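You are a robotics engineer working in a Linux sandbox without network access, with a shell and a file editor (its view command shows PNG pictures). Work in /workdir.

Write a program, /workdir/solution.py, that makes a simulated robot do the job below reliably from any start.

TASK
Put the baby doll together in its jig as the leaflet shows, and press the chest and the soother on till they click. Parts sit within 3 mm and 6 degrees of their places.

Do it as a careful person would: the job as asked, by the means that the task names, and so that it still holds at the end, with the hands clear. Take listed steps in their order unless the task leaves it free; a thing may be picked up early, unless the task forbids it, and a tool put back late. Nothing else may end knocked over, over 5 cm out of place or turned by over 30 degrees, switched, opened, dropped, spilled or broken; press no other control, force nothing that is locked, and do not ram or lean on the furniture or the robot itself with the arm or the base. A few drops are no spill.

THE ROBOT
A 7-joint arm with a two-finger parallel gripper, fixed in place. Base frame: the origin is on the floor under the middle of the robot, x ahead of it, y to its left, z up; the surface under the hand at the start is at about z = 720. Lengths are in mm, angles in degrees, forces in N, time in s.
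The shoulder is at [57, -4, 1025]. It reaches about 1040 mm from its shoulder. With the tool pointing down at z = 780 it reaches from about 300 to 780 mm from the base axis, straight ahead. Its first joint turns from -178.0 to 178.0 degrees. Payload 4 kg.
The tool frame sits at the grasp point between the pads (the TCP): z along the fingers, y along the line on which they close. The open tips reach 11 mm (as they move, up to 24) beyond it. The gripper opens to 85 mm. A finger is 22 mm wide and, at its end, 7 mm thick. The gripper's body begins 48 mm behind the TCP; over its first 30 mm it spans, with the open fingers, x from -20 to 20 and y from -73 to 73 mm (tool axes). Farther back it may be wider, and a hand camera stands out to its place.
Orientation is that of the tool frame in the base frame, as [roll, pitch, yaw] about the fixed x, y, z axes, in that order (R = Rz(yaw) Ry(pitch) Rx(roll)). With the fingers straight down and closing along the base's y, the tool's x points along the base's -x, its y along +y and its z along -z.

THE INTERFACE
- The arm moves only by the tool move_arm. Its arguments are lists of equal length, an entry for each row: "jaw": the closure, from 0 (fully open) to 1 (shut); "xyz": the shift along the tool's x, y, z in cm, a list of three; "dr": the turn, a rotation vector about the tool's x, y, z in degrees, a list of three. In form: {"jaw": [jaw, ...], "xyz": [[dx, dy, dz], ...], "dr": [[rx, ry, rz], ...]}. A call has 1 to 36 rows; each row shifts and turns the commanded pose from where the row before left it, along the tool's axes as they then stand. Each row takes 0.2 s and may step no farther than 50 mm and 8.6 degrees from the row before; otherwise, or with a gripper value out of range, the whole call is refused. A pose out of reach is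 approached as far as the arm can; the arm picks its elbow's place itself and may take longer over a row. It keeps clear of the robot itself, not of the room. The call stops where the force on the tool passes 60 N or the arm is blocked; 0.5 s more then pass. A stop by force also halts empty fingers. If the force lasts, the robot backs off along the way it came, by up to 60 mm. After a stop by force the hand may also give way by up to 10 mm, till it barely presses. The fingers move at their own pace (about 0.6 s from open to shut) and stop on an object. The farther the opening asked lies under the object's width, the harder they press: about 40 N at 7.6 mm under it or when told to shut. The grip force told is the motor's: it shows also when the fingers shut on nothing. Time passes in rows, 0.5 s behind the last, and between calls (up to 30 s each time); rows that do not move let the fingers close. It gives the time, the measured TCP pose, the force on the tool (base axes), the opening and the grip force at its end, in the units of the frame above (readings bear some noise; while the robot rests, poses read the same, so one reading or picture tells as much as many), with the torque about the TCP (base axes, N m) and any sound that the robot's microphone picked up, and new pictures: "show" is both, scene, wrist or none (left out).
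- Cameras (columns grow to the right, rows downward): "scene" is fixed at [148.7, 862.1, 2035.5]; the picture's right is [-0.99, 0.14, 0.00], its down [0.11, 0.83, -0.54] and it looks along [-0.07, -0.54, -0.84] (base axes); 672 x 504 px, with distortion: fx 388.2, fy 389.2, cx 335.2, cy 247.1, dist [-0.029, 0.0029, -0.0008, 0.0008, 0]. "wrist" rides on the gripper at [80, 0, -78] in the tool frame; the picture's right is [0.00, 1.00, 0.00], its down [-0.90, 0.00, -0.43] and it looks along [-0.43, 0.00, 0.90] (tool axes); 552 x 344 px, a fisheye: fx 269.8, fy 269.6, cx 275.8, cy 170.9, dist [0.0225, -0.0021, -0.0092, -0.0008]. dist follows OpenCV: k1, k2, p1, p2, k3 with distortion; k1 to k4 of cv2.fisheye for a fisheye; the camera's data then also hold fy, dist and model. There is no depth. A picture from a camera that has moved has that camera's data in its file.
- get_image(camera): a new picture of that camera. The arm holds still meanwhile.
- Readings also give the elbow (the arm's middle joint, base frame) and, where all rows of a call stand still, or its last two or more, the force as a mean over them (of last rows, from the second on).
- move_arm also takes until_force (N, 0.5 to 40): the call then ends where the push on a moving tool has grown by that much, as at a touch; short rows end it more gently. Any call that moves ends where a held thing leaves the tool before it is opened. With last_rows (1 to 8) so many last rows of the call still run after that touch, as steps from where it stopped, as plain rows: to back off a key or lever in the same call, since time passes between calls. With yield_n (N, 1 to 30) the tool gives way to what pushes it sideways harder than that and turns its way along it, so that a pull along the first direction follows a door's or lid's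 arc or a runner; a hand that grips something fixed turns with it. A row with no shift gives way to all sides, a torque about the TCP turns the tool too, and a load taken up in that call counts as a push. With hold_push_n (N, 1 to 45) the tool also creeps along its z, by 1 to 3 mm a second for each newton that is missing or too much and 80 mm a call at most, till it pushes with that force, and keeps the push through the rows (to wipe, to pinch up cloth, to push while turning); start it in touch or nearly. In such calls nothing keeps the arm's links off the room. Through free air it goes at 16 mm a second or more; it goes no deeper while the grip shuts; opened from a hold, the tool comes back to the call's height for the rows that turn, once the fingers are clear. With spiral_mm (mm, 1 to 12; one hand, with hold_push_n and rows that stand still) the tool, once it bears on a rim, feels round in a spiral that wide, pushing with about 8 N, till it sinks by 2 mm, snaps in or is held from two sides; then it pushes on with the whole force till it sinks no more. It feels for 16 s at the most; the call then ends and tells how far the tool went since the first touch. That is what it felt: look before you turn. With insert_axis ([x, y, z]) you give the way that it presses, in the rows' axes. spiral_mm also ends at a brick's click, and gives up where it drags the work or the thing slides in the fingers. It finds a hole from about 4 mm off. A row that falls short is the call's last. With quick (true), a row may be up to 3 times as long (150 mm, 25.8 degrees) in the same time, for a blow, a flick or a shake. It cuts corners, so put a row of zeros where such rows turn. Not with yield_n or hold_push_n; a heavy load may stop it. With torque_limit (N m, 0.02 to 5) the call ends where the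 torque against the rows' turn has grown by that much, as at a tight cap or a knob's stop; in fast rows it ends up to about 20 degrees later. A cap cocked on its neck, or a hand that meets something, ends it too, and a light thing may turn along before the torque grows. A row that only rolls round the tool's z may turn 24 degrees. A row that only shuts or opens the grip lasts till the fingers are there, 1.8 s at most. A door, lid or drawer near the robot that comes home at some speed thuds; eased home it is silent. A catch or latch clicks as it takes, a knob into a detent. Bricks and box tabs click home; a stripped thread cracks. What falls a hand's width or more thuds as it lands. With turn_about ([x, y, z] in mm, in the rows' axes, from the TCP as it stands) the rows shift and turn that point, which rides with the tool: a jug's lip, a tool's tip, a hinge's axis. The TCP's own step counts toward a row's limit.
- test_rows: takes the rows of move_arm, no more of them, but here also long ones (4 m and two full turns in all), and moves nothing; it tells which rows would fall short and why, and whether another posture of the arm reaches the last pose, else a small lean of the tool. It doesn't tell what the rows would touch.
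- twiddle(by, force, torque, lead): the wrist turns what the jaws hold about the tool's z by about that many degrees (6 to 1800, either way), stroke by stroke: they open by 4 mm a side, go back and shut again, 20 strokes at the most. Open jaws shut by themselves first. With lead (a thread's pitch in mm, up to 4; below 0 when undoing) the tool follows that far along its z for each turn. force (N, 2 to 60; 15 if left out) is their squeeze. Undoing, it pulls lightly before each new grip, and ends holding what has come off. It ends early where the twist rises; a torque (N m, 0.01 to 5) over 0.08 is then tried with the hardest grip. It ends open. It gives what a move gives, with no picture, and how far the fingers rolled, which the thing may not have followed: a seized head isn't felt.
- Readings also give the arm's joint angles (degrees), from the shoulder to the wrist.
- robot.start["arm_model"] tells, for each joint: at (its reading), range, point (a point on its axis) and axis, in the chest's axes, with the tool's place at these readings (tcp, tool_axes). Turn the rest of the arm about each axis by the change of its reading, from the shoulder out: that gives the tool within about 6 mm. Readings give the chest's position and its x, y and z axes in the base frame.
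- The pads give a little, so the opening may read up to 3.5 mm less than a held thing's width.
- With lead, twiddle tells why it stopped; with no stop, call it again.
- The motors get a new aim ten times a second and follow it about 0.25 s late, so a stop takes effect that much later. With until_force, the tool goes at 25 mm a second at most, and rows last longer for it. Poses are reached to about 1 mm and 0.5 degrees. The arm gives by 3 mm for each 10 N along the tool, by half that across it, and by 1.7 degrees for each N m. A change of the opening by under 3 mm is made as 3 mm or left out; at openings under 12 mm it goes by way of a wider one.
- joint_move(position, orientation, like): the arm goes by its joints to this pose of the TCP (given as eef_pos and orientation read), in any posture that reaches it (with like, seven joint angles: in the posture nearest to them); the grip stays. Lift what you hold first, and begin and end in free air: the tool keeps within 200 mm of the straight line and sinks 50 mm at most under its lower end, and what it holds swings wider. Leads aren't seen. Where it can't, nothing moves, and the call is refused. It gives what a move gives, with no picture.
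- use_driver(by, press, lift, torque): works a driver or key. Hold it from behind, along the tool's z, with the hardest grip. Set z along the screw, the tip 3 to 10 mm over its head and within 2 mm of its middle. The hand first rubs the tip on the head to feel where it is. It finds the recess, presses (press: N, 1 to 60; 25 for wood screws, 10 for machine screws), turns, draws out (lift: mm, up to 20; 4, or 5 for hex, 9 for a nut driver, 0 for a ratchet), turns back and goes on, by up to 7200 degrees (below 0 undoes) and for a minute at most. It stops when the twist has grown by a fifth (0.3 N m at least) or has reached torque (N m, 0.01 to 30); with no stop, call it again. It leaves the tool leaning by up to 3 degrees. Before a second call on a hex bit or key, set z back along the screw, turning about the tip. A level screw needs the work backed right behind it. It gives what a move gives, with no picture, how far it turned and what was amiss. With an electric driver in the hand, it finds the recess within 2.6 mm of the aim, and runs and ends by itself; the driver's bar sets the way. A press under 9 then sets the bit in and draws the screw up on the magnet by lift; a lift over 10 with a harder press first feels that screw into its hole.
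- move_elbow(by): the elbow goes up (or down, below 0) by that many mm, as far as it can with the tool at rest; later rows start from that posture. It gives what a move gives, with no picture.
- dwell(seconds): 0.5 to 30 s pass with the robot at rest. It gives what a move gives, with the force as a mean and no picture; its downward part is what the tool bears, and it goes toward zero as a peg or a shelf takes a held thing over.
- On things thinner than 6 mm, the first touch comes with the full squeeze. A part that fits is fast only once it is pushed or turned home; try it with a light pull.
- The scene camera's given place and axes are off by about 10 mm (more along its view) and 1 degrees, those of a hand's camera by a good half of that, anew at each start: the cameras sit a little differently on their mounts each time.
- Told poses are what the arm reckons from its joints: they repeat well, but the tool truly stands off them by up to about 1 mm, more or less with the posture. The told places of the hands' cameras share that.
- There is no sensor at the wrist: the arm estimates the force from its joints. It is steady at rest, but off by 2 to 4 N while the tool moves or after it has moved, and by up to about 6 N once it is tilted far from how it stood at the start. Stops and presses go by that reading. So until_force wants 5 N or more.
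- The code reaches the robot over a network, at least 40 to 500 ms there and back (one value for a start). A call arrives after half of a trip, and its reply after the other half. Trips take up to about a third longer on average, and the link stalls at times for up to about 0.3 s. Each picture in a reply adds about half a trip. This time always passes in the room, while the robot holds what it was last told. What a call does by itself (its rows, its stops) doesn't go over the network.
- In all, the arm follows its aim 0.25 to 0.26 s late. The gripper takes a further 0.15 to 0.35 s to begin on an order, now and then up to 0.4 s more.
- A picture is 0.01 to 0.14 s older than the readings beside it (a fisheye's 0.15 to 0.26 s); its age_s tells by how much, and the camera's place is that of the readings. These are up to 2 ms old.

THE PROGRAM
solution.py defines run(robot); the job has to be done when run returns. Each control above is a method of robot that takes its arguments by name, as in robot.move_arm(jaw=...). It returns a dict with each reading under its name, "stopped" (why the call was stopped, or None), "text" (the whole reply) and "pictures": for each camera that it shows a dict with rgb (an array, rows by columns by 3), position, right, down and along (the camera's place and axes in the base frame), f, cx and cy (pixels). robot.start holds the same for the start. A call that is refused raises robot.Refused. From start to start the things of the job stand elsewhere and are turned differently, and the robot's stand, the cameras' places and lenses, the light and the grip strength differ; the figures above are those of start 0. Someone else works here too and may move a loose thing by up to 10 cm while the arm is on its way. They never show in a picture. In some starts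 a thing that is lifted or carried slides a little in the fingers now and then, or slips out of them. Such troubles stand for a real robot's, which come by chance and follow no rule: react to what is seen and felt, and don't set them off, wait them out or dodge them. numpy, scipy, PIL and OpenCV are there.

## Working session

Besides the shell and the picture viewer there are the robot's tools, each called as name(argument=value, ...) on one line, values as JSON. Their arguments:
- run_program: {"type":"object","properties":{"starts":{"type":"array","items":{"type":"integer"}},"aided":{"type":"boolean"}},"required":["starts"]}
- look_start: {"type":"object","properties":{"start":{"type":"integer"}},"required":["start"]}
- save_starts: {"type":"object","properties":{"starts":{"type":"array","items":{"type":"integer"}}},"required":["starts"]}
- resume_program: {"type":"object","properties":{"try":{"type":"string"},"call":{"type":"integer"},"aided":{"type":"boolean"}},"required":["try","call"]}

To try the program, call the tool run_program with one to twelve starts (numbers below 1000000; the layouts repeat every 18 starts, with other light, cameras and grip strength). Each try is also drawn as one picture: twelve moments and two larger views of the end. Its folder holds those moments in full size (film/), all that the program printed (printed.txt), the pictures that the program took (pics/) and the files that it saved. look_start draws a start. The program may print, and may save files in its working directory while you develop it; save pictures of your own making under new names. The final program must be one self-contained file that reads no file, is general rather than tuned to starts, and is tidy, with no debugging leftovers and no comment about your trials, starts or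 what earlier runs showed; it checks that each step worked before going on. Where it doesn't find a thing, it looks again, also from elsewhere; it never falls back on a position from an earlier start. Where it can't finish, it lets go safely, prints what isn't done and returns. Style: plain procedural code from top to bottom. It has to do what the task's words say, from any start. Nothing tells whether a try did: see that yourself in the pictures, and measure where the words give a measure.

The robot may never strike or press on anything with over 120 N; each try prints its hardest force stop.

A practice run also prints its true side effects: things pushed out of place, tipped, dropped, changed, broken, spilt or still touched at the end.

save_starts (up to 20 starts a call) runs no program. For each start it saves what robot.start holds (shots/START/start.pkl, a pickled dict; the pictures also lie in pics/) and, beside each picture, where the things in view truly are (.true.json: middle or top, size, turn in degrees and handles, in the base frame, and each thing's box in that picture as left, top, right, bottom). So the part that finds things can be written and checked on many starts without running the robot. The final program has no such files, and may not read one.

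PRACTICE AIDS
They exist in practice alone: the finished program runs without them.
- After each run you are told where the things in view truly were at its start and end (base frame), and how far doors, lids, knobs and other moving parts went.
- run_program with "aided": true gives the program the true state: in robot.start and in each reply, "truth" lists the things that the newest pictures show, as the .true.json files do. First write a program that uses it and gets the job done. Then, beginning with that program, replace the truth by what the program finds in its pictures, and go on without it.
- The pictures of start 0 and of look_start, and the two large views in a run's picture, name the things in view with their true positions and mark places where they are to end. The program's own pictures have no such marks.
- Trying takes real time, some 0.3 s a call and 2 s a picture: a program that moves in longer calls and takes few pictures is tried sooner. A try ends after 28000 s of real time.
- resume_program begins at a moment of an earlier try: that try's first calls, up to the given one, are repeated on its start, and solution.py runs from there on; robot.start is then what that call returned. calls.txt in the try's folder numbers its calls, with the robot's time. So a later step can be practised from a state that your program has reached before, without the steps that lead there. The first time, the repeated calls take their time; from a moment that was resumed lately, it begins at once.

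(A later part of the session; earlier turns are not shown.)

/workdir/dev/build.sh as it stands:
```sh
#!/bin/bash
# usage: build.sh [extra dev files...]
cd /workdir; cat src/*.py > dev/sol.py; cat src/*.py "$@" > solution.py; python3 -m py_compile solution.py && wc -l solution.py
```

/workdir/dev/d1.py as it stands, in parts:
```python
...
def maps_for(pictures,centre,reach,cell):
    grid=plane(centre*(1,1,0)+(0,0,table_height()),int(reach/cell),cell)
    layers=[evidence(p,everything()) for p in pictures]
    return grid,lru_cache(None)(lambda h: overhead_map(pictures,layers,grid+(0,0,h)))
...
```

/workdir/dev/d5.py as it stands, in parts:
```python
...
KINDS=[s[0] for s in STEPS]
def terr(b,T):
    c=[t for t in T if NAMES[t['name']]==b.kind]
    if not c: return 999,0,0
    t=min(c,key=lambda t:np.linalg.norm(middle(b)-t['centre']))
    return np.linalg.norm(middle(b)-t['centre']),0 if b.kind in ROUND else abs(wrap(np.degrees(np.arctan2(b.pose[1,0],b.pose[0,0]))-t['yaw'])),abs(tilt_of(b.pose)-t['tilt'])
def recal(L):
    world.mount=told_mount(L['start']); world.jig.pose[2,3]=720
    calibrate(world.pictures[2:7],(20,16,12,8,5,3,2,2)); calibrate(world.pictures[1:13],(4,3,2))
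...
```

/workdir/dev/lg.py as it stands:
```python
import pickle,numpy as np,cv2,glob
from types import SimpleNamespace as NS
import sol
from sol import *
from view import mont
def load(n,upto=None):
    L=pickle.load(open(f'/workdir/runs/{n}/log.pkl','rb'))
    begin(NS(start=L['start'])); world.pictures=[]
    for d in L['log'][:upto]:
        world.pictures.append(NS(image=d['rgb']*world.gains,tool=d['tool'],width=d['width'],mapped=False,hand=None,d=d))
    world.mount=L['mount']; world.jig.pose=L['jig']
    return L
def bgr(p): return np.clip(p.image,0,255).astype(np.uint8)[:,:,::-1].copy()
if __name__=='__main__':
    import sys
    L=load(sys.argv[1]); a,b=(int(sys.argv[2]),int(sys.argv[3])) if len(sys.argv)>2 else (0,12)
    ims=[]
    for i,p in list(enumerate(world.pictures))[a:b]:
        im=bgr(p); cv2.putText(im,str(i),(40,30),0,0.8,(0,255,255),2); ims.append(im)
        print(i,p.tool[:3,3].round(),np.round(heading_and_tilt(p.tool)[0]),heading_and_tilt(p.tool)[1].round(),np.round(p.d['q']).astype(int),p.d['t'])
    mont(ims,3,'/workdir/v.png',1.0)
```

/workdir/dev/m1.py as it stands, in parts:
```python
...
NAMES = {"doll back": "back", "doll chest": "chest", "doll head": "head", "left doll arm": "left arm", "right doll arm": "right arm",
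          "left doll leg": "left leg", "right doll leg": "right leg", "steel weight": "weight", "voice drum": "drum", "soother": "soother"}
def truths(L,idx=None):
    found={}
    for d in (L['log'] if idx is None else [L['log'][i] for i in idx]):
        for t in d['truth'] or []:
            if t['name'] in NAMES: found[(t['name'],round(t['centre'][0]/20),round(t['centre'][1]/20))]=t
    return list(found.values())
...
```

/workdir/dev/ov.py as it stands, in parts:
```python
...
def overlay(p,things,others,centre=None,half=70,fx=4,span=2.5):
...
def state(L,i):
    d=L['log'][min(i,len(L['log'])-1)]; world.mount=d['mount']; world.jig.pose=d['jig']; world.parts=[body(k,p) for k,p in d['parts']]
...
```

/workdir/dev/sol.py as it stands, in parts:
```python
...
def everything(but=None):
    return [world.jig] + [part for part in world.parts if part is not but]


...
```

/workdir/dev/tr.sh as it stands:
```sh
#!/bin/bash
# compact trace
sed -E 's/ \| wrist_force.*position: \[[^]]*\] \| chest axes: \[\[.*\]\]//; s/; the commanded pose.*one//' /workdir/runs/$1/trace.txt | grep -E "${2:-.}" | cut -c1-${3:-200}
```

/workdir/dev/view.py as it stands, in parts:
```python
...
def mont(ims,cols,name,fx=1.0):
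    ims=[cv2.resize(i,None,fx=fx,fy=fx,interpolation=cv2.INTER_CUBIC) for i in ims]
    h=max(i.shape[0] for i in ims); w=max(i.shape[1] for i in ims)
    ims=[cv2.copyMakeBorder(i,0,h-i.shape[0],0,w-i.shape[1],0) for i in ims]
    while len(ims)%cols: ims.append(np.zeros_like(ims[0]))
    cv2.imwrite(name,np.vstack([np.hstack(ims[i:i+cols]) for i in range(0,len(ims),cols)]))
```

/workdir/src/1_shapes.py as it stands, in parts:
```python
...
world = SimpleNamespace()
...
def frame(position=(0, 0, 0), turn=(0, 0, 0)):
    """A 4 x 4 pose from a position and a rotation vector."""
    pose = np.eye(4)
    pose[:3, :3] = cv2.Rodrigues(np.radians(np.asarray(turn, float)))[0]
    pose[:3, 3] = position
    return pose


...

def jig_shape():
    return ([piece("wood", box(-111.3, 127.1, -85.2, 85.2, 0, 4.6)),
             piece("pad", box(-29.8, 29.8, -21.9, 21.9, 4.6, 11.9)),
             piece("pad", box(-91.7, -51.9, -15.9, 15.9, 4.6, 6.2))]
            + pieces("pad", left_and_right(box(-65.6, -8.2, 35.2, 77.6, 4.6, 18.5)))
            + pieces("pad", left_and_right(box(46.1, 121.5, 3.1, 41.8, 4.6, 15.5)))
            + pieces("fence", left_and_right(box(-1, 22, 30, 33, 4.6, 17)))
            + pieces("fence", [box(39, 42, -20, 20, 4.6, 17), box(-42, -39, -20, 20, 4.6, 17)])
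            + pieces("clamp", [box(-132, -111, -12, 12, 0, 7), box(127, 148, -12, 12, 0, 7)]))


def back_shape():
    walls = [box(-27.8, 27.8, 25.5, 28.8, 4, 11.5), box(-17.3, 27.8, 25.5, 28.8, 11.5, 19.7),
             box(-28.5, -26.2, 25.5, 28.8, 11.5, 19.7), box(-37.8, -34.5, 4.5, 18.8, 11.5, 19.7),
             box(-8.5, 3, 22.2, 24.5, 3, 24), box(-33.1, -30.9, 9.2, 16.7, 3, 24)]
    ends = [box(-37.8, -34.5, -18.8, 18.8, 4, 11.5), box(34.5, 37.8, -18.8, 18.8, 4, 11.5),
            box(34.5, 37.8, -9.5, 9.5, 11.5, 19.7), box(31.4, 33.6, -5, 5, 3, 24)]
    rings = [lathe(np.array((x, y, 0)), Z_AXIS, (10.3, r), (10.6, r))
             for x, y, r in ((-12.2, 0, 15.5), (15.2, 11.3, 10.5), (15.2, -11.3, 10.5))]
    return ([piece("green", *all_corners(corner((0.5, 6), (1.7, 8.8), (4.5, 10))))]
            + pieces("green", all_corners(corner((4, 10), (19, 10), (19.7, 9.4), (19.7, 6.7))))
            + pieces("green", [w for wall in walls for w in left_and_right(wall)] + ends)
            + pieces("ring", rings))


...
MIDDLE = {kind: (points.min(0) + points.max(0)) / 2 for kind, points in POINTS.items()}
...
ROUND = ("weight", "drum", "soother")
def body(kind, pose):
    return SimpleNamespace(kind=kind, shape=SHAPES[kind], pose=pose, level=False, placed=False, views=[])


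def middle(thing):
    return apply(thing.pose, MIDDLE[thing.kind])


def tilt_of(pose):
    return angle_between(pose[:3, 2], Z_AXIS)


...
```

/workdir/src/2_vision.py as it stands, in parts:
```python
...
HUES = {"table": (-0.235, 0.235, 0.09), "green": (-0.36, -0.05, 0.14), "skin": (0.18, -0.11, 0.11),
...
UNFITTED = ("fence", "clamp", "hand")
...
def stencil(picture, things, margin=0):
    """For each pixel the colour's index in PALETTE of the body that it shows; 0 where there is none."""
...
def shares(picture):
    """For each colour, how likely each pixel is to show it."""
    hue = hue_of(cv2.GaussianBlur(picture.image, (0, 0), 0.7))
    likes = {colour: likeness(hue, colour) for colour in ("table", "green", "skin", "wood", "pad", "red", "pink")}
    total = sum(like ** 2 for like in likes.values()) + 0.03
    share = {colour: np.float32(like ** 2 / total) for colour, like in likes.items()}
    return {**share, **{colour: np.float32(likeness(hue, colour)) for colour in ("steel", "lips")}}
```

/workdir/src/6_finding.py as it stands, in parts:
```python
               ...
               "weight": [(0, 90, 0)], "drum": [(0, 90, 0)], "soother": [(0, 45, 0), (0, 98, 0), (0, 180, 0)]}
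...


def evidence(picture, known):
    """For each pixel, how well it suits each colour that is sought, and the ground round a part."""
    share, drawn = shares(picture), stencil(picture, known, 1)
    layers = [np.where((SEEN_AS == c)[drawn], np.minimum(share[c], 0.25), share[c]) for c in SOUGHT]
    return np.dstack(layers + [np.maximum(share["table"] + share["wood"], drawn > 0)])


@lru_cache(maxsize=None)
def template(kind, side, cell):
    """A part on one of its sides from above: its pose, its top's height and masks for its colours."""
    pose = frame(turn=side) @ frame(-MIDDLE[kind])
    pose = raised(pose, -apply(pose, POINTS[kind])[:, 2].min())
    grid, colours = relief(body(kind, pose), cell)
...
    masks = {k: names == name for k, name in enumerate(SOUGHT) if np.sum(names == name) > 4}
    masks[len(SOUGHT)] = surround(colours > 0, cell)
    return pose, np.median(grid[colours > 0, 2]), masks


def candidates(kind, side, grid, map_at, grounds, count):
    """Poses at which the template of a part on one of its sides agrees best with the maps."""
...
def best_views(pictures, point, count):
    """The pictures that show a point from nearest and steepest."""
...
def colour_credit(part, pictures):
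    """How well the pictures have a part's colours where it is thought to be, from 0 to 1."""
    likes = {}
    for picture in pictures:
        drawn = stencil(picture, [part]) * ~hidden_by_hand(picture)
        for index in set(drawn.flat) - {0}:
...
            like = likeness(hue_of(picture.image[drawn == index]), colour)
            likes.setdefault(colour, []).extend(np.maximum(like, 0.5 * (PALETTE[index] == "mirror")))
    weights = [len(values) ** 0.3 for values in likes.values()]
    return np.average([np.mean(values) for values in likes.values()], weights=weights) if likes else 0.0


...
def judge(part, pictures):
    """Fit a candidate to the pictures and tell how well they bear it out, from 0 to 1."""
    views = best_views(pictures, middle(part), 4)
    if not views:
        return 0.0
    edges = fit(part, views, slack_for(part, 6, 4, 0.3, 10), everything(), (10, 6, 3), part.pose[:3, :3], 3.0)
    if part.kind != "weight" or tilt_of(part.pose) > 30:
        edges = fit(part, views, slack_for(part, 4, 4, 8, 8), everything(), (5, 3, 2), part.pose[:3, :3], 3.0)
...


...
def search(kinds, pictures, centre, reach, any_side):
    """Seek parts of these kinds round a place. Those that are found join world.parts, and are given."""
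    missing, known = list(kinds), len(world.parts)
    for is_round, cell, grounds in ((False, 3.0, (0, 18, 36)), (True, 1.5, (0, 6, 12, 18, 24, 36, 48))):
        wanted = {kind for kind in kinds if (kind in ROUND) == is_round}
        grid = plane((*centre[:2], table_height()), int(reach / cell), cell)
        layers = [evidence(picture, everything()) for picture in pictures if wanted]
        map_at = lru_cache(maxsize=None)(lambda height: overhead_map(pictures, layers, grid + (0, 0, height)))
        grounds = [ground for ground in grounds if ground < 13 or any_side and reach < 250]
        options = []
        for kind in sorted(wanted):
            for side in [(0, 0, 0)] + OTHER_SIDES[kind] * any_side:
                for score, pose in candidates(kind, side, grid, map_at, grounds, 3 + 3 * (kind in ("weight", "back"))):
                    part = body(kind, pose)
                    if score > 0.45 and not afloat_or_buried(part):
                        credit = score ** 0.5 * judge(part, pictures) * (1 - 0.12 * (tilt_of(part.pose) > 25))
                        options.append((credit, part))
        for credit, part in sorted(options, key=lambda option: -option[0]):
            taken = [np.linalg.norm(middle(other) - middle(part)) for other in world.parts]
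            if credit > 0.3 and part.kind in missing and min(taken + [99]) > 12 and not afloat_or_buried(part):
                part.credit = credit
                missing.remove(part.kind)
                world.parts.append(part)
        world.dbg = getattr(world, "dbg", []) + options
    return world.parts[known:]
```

View /workdir/v.png

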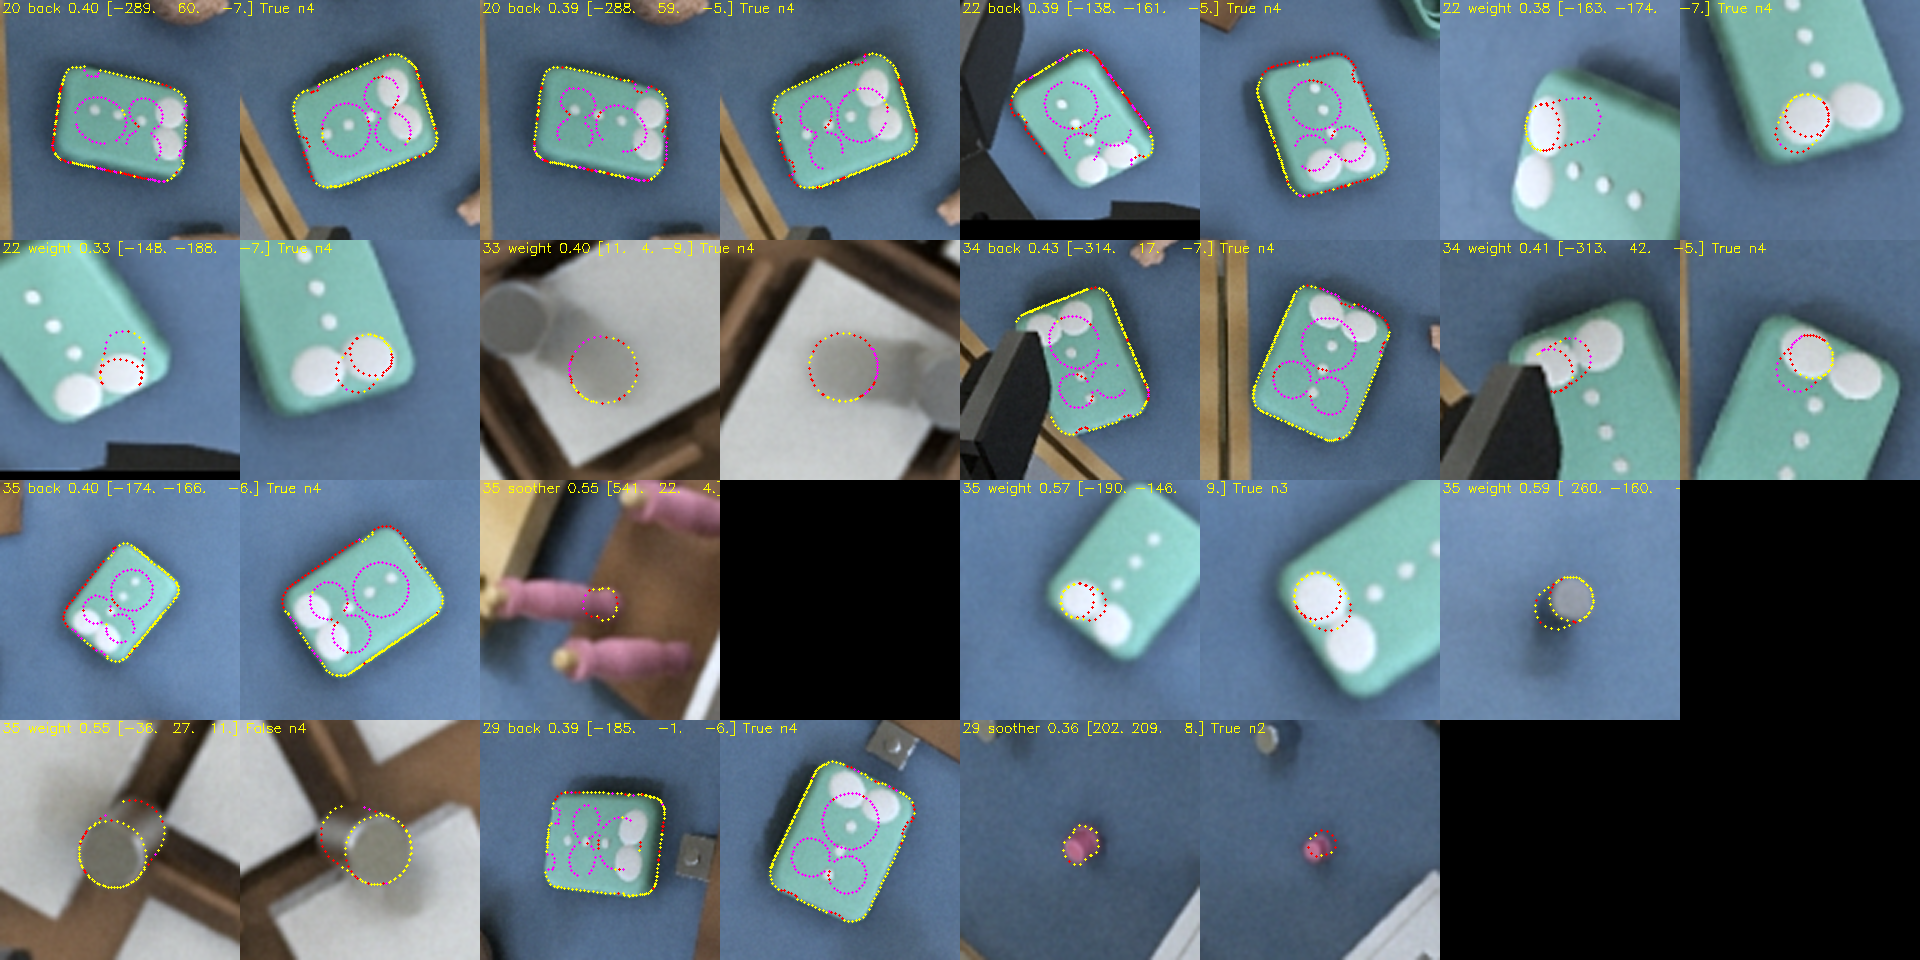

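```bash
cd /workdir && python3 - <<'EOF'
s=open('src/1_shapes.py').read()
a=s.index('def jig_shape'); b=s.index('def back_shape')
s=s[:a]+s[a:b].replace('"cream"','"pad"')+s[b:]
open('src/1_shapes.py','w').write(s)
s=open('src/2_vision.py').read()
s=s.replace('''"wood": (0.26, -0.27, 0.12), "cream": (0.0, -0.01, 0.08), "steel": (0.0, 0.0, 0.13),
        "red": (0.85, -0.1, 0.3), "pink": (0.42, 0.16, 0.18), "lips": (0.48, 0.0, 0.17)}''','''"wood": (0.26, -0.27, 0.12), "pad": (0.0, -0.01, 0.08), "cream": (0.0, -0.01, 0.09),
        "steel": (0.0, 0.0, 0.13), "red": (0.85, -0.1, 0.3), "pink": (0.42, 0.16, 0.18), "lips": (0.48, 0.0, 0.17)}''')
s=s.replace('''PALETTE = ("table", "wood", "fence", "cream", "clamp", "green", "ring", "skin", "lips", "red", "pink",
           "steel", "mirror", "hand")''','''PALETTE = ("table", "wood", "fence", "pad", "clamp", "green", "ring", "skin", "cream", "lips", "red", "pink",
           "mirror", "steel", "hand")''')
s=s.replace('("table", "green", "skin", "wood", "cream", "red", "pink")','("table", "green", "skin", "wood", "pad", "red", "pink")')
open('src/2_vision.py','w').write(s)
s=open('src/5_looking.py').read()
s=s.replace('"cream"','"pad"')
open('src/5_looking.py','w').write(s)
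s=open('src/6_finding.py').read()
s=s.replace('''SOUGHT = ("green", "skin", "red", "pink", "steel", "cream", "lips")
SEEN_AS = {"ring": "green", "mirror": "steel"}''','''SOUGHT = ("green", "skin", "red", "pink", "steel", "lips")
SEEN_AS = np.array([{"ring": "green", "mirror": "steel", "cream": "steel"}.get(name, name) for name in PALETTE])''')
s=s.replace("np.where(drawn == PALETTE.index(c), np.minimum","np.where((SEEN_AS == c)[drawn], np.minimum")
s=s.replace("names = np.array([SEEN_AS.get(name, name) for name in PALETTE])[colours]","names = SEEN_AS[colours]")
s=s.replace("colour = SEEN_AS.get(PALETTE[index], PALETTE[index])","colour = SEEN_AS[index]")
s=s.replace('3 + 4 * (kind == "weight")','3 + 3 * (kind in ("weight", "back"))')
s=s.replace("    return edges * colour_credit(part, views)","    return edges * colour_credit(part, views) * min(0.5 + 0.2 * len(views), 1)")
open('src/6_finding.py','w').write(s)
EOF
dev/build.sh; cd dev; cat > d7.py <<'EOF'
from d5 import *
from d1 import maps_for
from ov import overlay
L=load('013_start32'); recal(L); T=truths(L); pics=world.pictures[1:]
search([k for k in KINDS if k not in ROUND],pics,middle(world.jig),480,False)
grid,m=maps_for(pics,middle(world.jig),480,1.5)
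ims=[]
for s,pose in candidates('weight',(0,90,0),grid,m,(0,6,12),8):
    b=body('weight',pose); c=judge(b,pics); v=best_views(pics,middle(b),4)
    print(round(s,2),middle(b).round(),round(c,2),round(colour_credit(b,v),2),round(tilt_of(b.pose)),terr(b,T)[0].round())
b=body('weight',frame((852,-138,728),(0,0,0))@frame(turn=(0,90,0))@frame(-MIDDLE['weight'])); v=best_views(pics,middle(b),4)
print(judge(b,pics),colour_credit(b,v),middle(b),[t for t in T if 'weight' in t['name']])
mont([overlay(q,[b],[world.jig],middle(b),30,6) for q in v],4,'/workdir/v.png')
EOF
python3 d7.py
```

```text
1458 solution.py
0.7 [ 852. -138.  726.] 0.61 0.84 91 2.0
0.7 [ 852. -138.  726.] 0.51 0.82 90 2.0
0.68 [706. 254. 732.] 0.29 0.99 102 259.0
0.68 [705. 253. 726.] 0.41 0.98 88 257.0
0.65 [643. 208. 732.] 0.21 0.98 86 183.0
0.65 [642. 210. 731.] 0.82 0.99 92 184.0
0.65 [660. 208. 731.] 0.76 0.94 92 194.0
0.65 [659. 209. 737.] 0.26 0.99 91 194.0
0.6279244796553655 0.8414188027381897 [ 852.37380648 -138.32340958  726.00364164] [{'name': 'steel weight', 'centre': [852.0, -138.0, 728.0], 'size': [16.0, 16.0, 26.0], 'yaw': 90.0, 'tilt': 90, 'foot_top_z': [717.0, 739.0]}, {'name': 'steel weight', 'centre': [530.0, 64.0, 733.0], 'size': [16.0, 16.0, 26.0], 'yaw': -148.0, 'tilt': 0, 'foot_top_z': [720.0, 746.0]}]
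```

View /workdir/v.png

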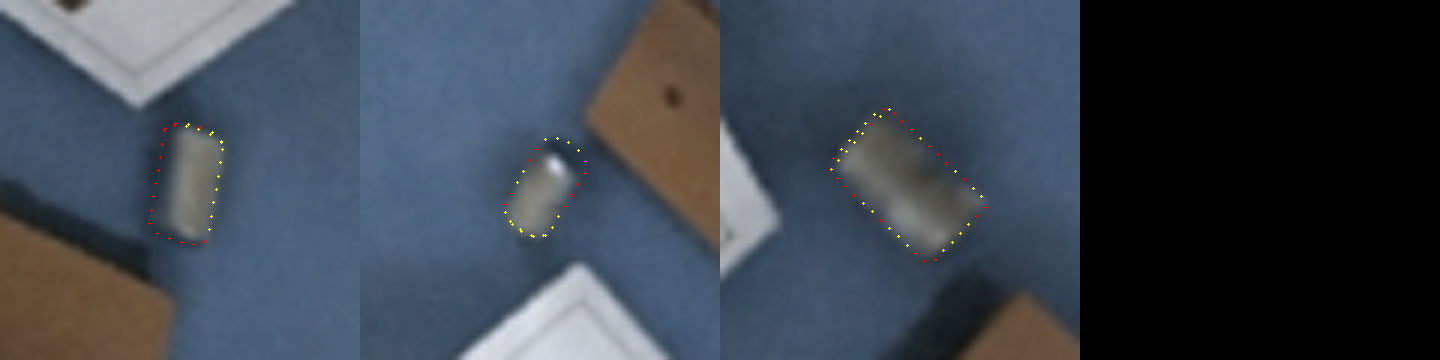

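```bash
cd /workdir && python3 - <<'EOF'
s=open('src/6_finding.py').read()
a=s.index('def evidence'); b=s.index('@lru_cache(maxsize=None)\ndef template')
s=s[:a]+'''def evidence(picture):
    """For each pixel, how well it suits each colour sought, if nothing known explains it, and the ground."""
    share, drawn = shares(picture), stencil(picture, everything(), 1)
    pads, light = np.float32(drawn == PALETTE.index("pad")) * share["pad"], picture.image[..., 1] + 1
    bare_pad = (pads > 0) & (abs(cv2.blur(light * pads, (41, 41)) / (cv2.blur(pads, (41, 41)) + 1e-3) / light - 1) < 0.13)
    layers = [share[c] * np.where((SEEN_AS == c)[drawn], 0.25, np.where(bare_pad, 0.05, 1)) for c in SOUGHT]
    return np.float32(np.dstack(layers + [np.maximum(share["table"] + share["wood"], drawn > 0)]))


'''+s[b:]
s=s.replace("evidence(picture, everything())","evidence(picture)")
open('src/6_finding.py','w').write(s)
EOF
sed -i 's/evidence(p,everything())/evidence(p)/' dev/d1.py; dev/build.sh; cd dev; python3 d7.py | cut -c1-100;  python3 d5.py 0 > /tmp/a.txt & python3 d5.py 1 > /tmp/b.txt; wait; sort /tmp/a.txt /tmp/b.txt | sed 's/ !\[[23], [01], [012]\]//g'
```

```text
1460 solution.py
0.7 [ 852. -138.  726.] 0.61 0.84 91 2.0
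0.7 [ 852. -138.  726.] 0.51 0.82 90 2.0
0.56 [579. -62. 736.] 0.37 0.56 93 136.0
0.56 [577. -65. 730.] 0.33 0.57 94 137.0
0.54 [708. 314. 724.] 0.53 0.84 88 307.0
0.54 [708. 318. 721.] 0.43 0.83 84 310.0
0.52 [499. 161. 727.] 0.18 0.55 91 102.0
0.52 [504. 170. 728.] 0.24 0.57 86 109.0
0.6279244796553655 0.8414188027381897 [ 852.37380648 -138.32340958  726.00364164] [{'name': 'steel w
19 bb 70/45 ww 57/21 dd 83/00 rl 49/16 ll 60/15 ra 72/19 la 71/18 hh 58/08 cc 62/07 ss 67/00 [] 13
20 bb 62/40 ww 51/00 dd 65/00 rl 70/20 ll 75/22 ra 61/19 la 74/17 hh 56/15 cc 75/11 ss 81/00 [] 12
21 bb 69/46 ww 58/00 dd 76/00 rl 65/17 ll 71/23 ra 73/20 la 69/17 hh 60/09 cc 68/12 ss 74/00 [] 13
22 bb 70/44 ww 59/33 dd 66/00 ![2, 0, 9] rl 72/20 ll 70/22 ra 67/20 la 60/20 hh 67/09 cc 71/10 ss 60/00 [] 13
23 bb 64/44 ww 59/00 dd 68/00 rl 58/18 ll 68/20 ra 65/19 la 71/19 hh 57/07 cc 67/08 ss 62/00 [] 13
24 bb 71/47 ww 60/00 dd 50/00 rl 69/19 ll 74/21 ra 74/19 la 64/26 hh 57/14 cc 77/09 ss 72/00 [] 13
25 bb 59/39 ww 59/00 dd 67/00 ![4, 0, 1] rl 69/20 ll 71/20 ra 69/16 la 72/17 hh 68/00 cc 75/16 ss 61/00 [] 13
26 bb 60/45 ww 49/37 dd 84/00 rl 70/18 ll 69/23 ra 72/32 la 75/17 hh 60/10 cc 82/10 ss 72/00 [] 13
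27 bb 57/41 ww 55/00 dd 69/00 rl 70/22 ll 73/21 ra 69/17 la 71/15 hh 68/00 cc 74/09 ss 67/00 [] 13
28 bb 74/55 ww 42/00 dd 84/00 rl 60/17 ll 66/10 ra 63/20 la 71/20 hh 65/11 cc 68/13 ss 73/00 [] 13
29 bb 55/39 ww 58/09 dd 39/00 ![1, 0, 86] rl 71/21 ll 70/22 ra 67/18 la 77/17 hh 64/12 cc 78/09 ss 62/32 [] 13
30 bb 67/49 ww 57/21 dd 71/00 rl 72/24 ll 71/22 ra 71/18 la 62/17 hh 59/19 cc 59/12 ss 73/00 [] 13
31 bb 64/42 ww 49/24 dd 72/00 rl 65/21 ll 68/19 ra 62/21 la 66/15 hh 63/06 cc 76/10 ss 74/00 [] 13
32 bb 57/40 ww 45/34 dd 72/00 rl 74/17 ll 73/23 ra 67/18 la 69/18 hh 66/10 cc 72/10 ss 81/00 ['weight'] 21
33 bb 74/48 ww 51/23 dd 54/00 rl 81/21 ll 69/19 ra 62/22 la 61/21 hh 59/00 cc 64/09 ss 61/00 [] 13
34 bb 57/45 ww 48/31 ![2, 0, 10] dd 73/00 rl 75/20 ll 75/21 ra 63/20 la 74/19 hh 66/13 cc 78/11 ss 61/00 [] 13
35 bb 76/47 ww 48/48 ![233, 0, 3] dd 56/00 rl 70/23 ll 74/21 ra 71/20 la 69/12 hh 68/00 cc 74/09 ss 62/38 [] 13
36 bb 74/49 ww 45/12 dd 73/00 rl 63/21 ll 68/18 ra 67/20 la 68/16 hh 65/00 cc 73/12 ss 77/00 [] 13
```

```bash
cd /workdir/dev && cat > d8.py <<'EOF'
from d5 import *
from ov import overlay,state
ims=[]
for n,i,kind in (('010_start0',16,'back'),('010_start0',87,'soother'),('010_start3',57,'right arm'),('009_start18',16,'back')):
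    L=load(n); state(L,i); pics=world.pictures[i:i+2]; T=truths(L,[i,i+1]); world.dbg=[]
    old=[p for p in world.parts if p.kind==kind][0]; world.parts.remove(old); t0=time.time()
    t=[t for t in T if NAMES[t['name']]==kind][0]
    f=search([kind],pics,np.array(t['centre'])+(30,20,0),150,True)
    print(n,kind,t['centre'],t['tilt'],round(time.time()-t0,1))
    for c,p in sorted(world.dbg,key=lambda o:-o[0])[:5]: print('   ',round(c,2),middle(p).round(1),round(tilt_of(p.pose)),np.round(terr(p,T)))
    ims+=[overlay(q,f,everything(),np.array(t['centre']),80,3) for q in pics]
mont(ims,4,'/workdir/v.png')
EOF
python3 d8.py
```

```text
010_start0 back [644.0, 215.0, 732.0] 0 1.6
    0.71 [644.5 214.6 732.5] 1 [1. 0. 1.]
    0.53 [644.3 214.7 731.3] 177 [  1.   0. 177.]
    0.52 [644.4 214.7 731.3] 177 [  1. 180. 177.]
    0.32 [644.4 214.6 732.3] 2 [  1. 180.   2.]
    0.03 [644.9 177.8 731.1] 13 [37. 96. 13.]
010_start0 soother [767.0, 51.0, 727.0] 44 2.7
    0.12 [768.8  51.3 721.1] 44 [6. 0. 0.]
    0.1 [766.9  56.8 741.1] 8 [15.  0. 36.]
    0.08 [759.5  38.  732.9] 174 [  6.   0. 130.]
010_start3 right arm [578.0, 157.0, 728.0] 173 1.0
    0.58 [577.6 158.3 727.9] 172 [1. 0. 1.]
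    0.46 [577.5 158.3 728. ] 172 [1. 0. 1.]
    0.15 [596.3 181.  729.5] 5 [ 30. 177. 168.]
    0.06 [574.1 170.4 730.2] 4 [ 14.  66. 169.]
    0.05 [579.9 154.8 728.4] 175 [ 3. 26.  2.]
009_start18 back [657.0, 107.0, 746.0] 13 1.3
    0.53 [656.6 107.4 746.7] 12 [1. 0. 1.]
    0.4 [656.5 107.2 744.7] 170 [  1.   1. 157.]
    0.39 [656.7 107.  744.6] 170 [  1. 179. 157.]
    0.2 [661.2  95.5 728.5] 3 [ 21. 104.  10.]
    0.18 [658.   81.2 734.9] 4 [ 28. 162.   9.]
```

View /workdir/v.png

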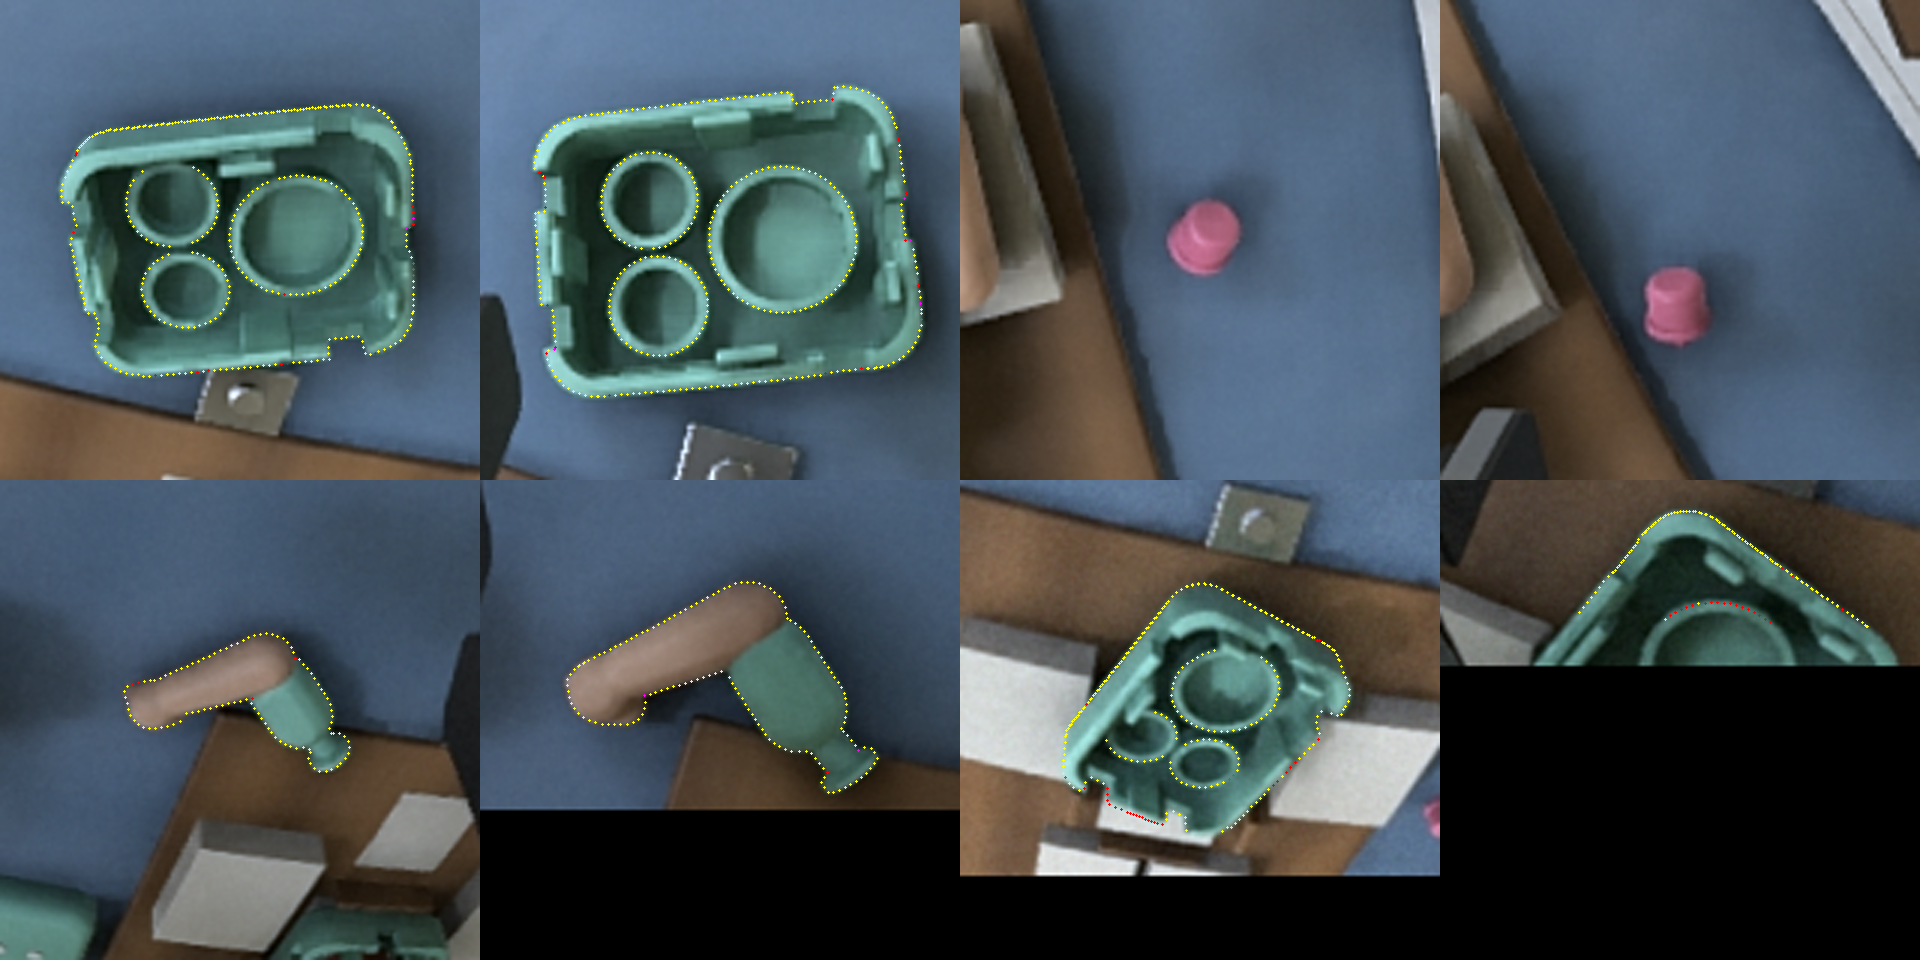

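```bash
cd /workdir/dev; cat > d9.py <<'EOF'
from d5 import *
from ov import overlay,state
L=load('010_start0')
for i in range(85,100):
    print(i,[(t['centre'],t['tilt'],t['yaw']) for t in L['log'][i]['truth'] if t['name']=='soother'],L['log'][i]['t'])
for i in (87,89,91):
    state(L,i); pics=world.pictures[i:i+2]; T=truths(L,[i,i+1]); world.dbg=[]
    old=[p for p in world.parts if p.kind=='soother'][0]; world.parts.remove(old)
    f=search(['soother'],pics,np.array((767,51,0))+(30,20,0),150,True)
    for c,p in sorted(world.dbg,key=lambda o:-o[0])[:4]: print(i,'   ',round(c,2),middle(p).round(1),round(tilt_of(p.pose)),np.round(terr(p,T)))
EOF
python3 d9.py
```

```text
85 [([764.0, 47.0, 728.0], 0, -167.0)] 852.0
86 [([764.0, 47.0, 728.0], 0, -167.0)] 863.6
87 [([767.0, 51.0, 727.0], 44, -177.0)] 879.9
88 [([758.0, 38.0, 727.0], 44, -177.0)] 884.7
89 [([751.0, 26.0, 727.0], 44, -177.0)] 889.5
90 [([751.0, 26.0, 727.0], 44, -177.0)] 894.4
91 [([751.0, 26.0, 727.0], 44, -177.0)] 905.6
92 [([751.0, 26.0, 727.0], 44, -177.0)] 915.0
93 [([751.0, 26.0, 727.0], 44, -177.0)] 919.8
94 [([751.0, 26.0, 727.0], 44, -177.0)] 924.6
95 [([751.0, 26.0, 727.0], 44, -177.0)] 929.1
96 [([751.0, 26.0, 727.0], 44, -177.0)] 937.9
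97 [([751.0, 20.0, 727.0], 44, -167.0)] 954.4
98 [([751.0, 20.0, 727.0], 44, -167.0)] 959.2
99 [([751.0, 20.0, 727.0], 44, -167.0)] 968.3
87     0.12 [768.8  51.3 721.1] 44 [6. 0. 0.]
87     0.1 [766.9  56.8 741.1] 8 [15.  0. 36.]
87     0.08 [759.5  38.  732.9] 174 [  6.   0. 130.]
89     0.53 [751.4  26.3 727.3] 44 [1. 0. 0.]
89     0.35 [751.4  26.3 727.3] 173 [  1.   0. 129.]
89     0.35 [752.5  27.9 727.7] 48 [3. 0. 4.]
89     0.32 [752.   28.  727.7] 48 [2. 0. 4.]
91     0.55 [751.3  26.5 727.1] 46 [1. 0. 2.]
91     0.46 [750.6  26.1 728.4] 92 [ 1.  0. 48.]
91     0.34 [752.7  27.8 727.2] 48 [3. 0. 4.]
91     0.34 [751.5  27.5 728.8] 173 [  2.   0. 129.]
```

```bash
cd /workdir && for r in 009_start18 010_start0 010_start3; do echo "== $r"; dev/tr.sh $r "lower|INSERT" 110 | sed -E 's/^\[[0-9]+ p[0-9]+\] +//; s/ w [0-9.]+$//; s/lower //; s/ F \[[^,]*, [^,]*, / F/' | tr '\n' ' ' | sed 's/INSERT \([a-z ]*\) \(True\|False\) \(\[[^]]*\]\)/=> \1 \2 \3\n/g' | cut -c1-520; done
```

```text
== 009_start18
[0.4, 0.52, -3.49] F1.5] => weight True [-0.11, 0.73, -3.49]
 [0.48, 0.8, 4.1] F1.7] => weight True [1.01, -0.33, 4.09]
 [0.96, 0.43, -2.17] F4.1] => drum True [1.17, 0.3, -2.18]
 [0.39, 0.2, -3.19] F2.3] => right leg True [-0.18, -0.06, -3.47]
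 [0.48, 0.71, -2.89] F5.7] => left leg True [-0.63, -0.69, -2.85]
 [-0.15, 0.02, -4.3] F3.8] => right arm True [0.12, -0.09, -4.34]
 [0.71, -0.2, -0.12] F1.6] [0.18, 0.04, -3.48] F4.9] => left arm True [-0.22, -0.16, -3.34]
 [0.21, 0.22, 6.0] F1.4] [0.5, 0.1, 6.0] F1.7] [-0.2, -0.53, 6.1] F2.1] [0.27, -0.26, 6.1] F1.7] [0.58, -0.0, 6.1] F0.7] [0.67, -0.27, 6.0] F2.0] [0.33, 0.16, 5.9] F1.5] [1.0, -0.05, 5.9] F3.2] [0.47, -0.31, 5.8] F1.7] [0.7, -0.13, 5.8] F1.0] [0.7, -0.2, 5.9] F2.5] [0.49, -0.36, 5.8] F1.6] [0.22, -0.37, 5.8] F0.7] [0.96, -0.11, 5.9] F1.7] => head False [1.77, 0.48, 7.88]
 [0.92, 0.41, -4.49] F3.0] => chest True [-0.94, -0.25, -4.49]
 [0.69, 0.11, -1.2] F2.0] [-0.89, 0.36, -4.57] F2.0] => soother True [1.01, 0.13, -4.58]
 [0.32, 0.3, -5.54] F0.7] 
== 010_start0
[0.07, 0.5, 2.11] F2.6] => back True [-0.44, 0.01, 2.1]
 [0.05, -0.26, 1.25] F1.1] => weight True [0.23, 0.21, 1.25]
 [-0.03, -0.27, 8.35] F1.6] [-0.18, 0.12, 8.26] F0.2] [-0.37, 0.03, 8.35] F-1.7] [-0.59, -0.5, 8.25] F3.1] [-0.27, -0.35, 8.45] F0.9] [-0.18, -0.56, 8.25] F0.1] [-0.28, -0.4, 8.56] F2.0] [-0.25, -0.12, 8.25] F-1.2] [-0.29, -0.43, 8.36] F-1.7] [-0.42, -0.33, 8.26] F1.9] [-0.19, -0.91, 8.26] F0.4] [-0.49, -0.33, 8.35] F1.2] [-0.15, -0.82, 8.26] F0.0] [-0.6, -0.58, 8.45] F-0.2] => weight False [0.16, -1.09, 10.95]
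 [0.03, 0.46, 1.22] F2.1] => drum True [0.46, -0.06, 1.22]
 [0.63, -0.43, 1.14] F1.5] => right leg True [0.48, 0.82, 1.14]
 [0.43, -0.03, 1.64] F1.9] => left leg True [-0.03, 0.62, 1.68]
 [0.91, 0.23, 2.05] F2.4] => right arm True [-0.18, 0.91, 2.05]
 [0.23, -0.29, -0.29] F1.6] [1.05, 0.97, 7.3] F2.4] [-0.34, 0.24, 7.3] F2.0] [-0.64, 0.17, 7.0] F0.6] [-0.95, -0.2, 7.0] F1.4] [0.45, 0.41, 7.2] F2.2] [-0.07, 1.13, 7.5] F0.3] [0.04, -0.6, 8.29] F1.2] [-0.9, 0.13, 7.49] F0.7] [-0.94, -0.26, 6.71] F2.2] [-0.27, -0.12, 8.5] F1.3] [-0.43, -0.45, 7.41] F0.4] [-0.82, -0.0, 8.4] F0.8] [-1.46, -0.52, 6.21] F0.5] [-1.8, -0.07, 6.11] F2.2] => left arm False [-0.45, 0.04, 9.51]
 [-0.31, 0.21, 1.28] F2.4] => head True [-0.07, -0.09, 1.42]
 [-0.26, -0.42, 2.48] F4.0] => chest True [0.27, -0.21, 2.48]
 [0.59, -0.31, -1.79] F1.5] 
== 010_start3
[0.36, 0.09, -0.31] F0.6] => back True [-0.1, 0.4, -0.31]
 [0.24, -0.19, 2.91] F1.0] => weight True [0.12, -0.24, 2.91]
 [0.15, 0.06, 8.37] F0.2] [0.1, 0.44, 8.47] F4.2] [-0.34, 0.24, 8.36] F0.3] [-0.04, 0.19, 8.46] F3.0] [0.47, -0.38, 8.46] F0.3] [-0.04, 0.48, 8.37] F0.5] [0.31, -0.12, 8.26] F0.6] [0.04, 0.3, 8.47] F0.6] [0.06, -0.59, 8.57] F0.3] [-0.17, 0.35, 8.37] F-0.2] [-0.3, 0.1, 8.26] F1.1] [0.04, 0.09, 8.57] F0.3] [0.68, 0.01, 8.26] F1.5] [-0.08, -0.22, 8.57] F0.6] => weight False [-1.22, -1.13, 11.56]
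 [-0.61, -1.14, 0.4] F1.5] => drum True [-1.0, 0.72, 0.4]
 [0.05, 0.04, 0.08] F1.2] => right leg True [0.06, -0.1, -0.09]
 [0.21, 0.22, 0.36] F0.3] => left leg True [-0.16, 0.04, 0.35]
 [0.21, 0.68, 0.13] F-0.4] [0.58, 0.55, 0.73] F0.0] => left arm True [-0.61, 0.5, 0.8]
 [0.71, -0.82, 0.91] F-0.3] => head True [0.85, 0.59, 0.93]
 [0.41, 0.03, 1.22] F1.0] => chest True [-0.01, 0.38, 1.22]
 [-0.05, 0.08, -0.68] F0.8] [0.94, -0.04, -1.16] F-0.7] => soother True [-0.29, -0.75, -1.17]
 [0.74, -0.2, -0.49] F1.0] 
```

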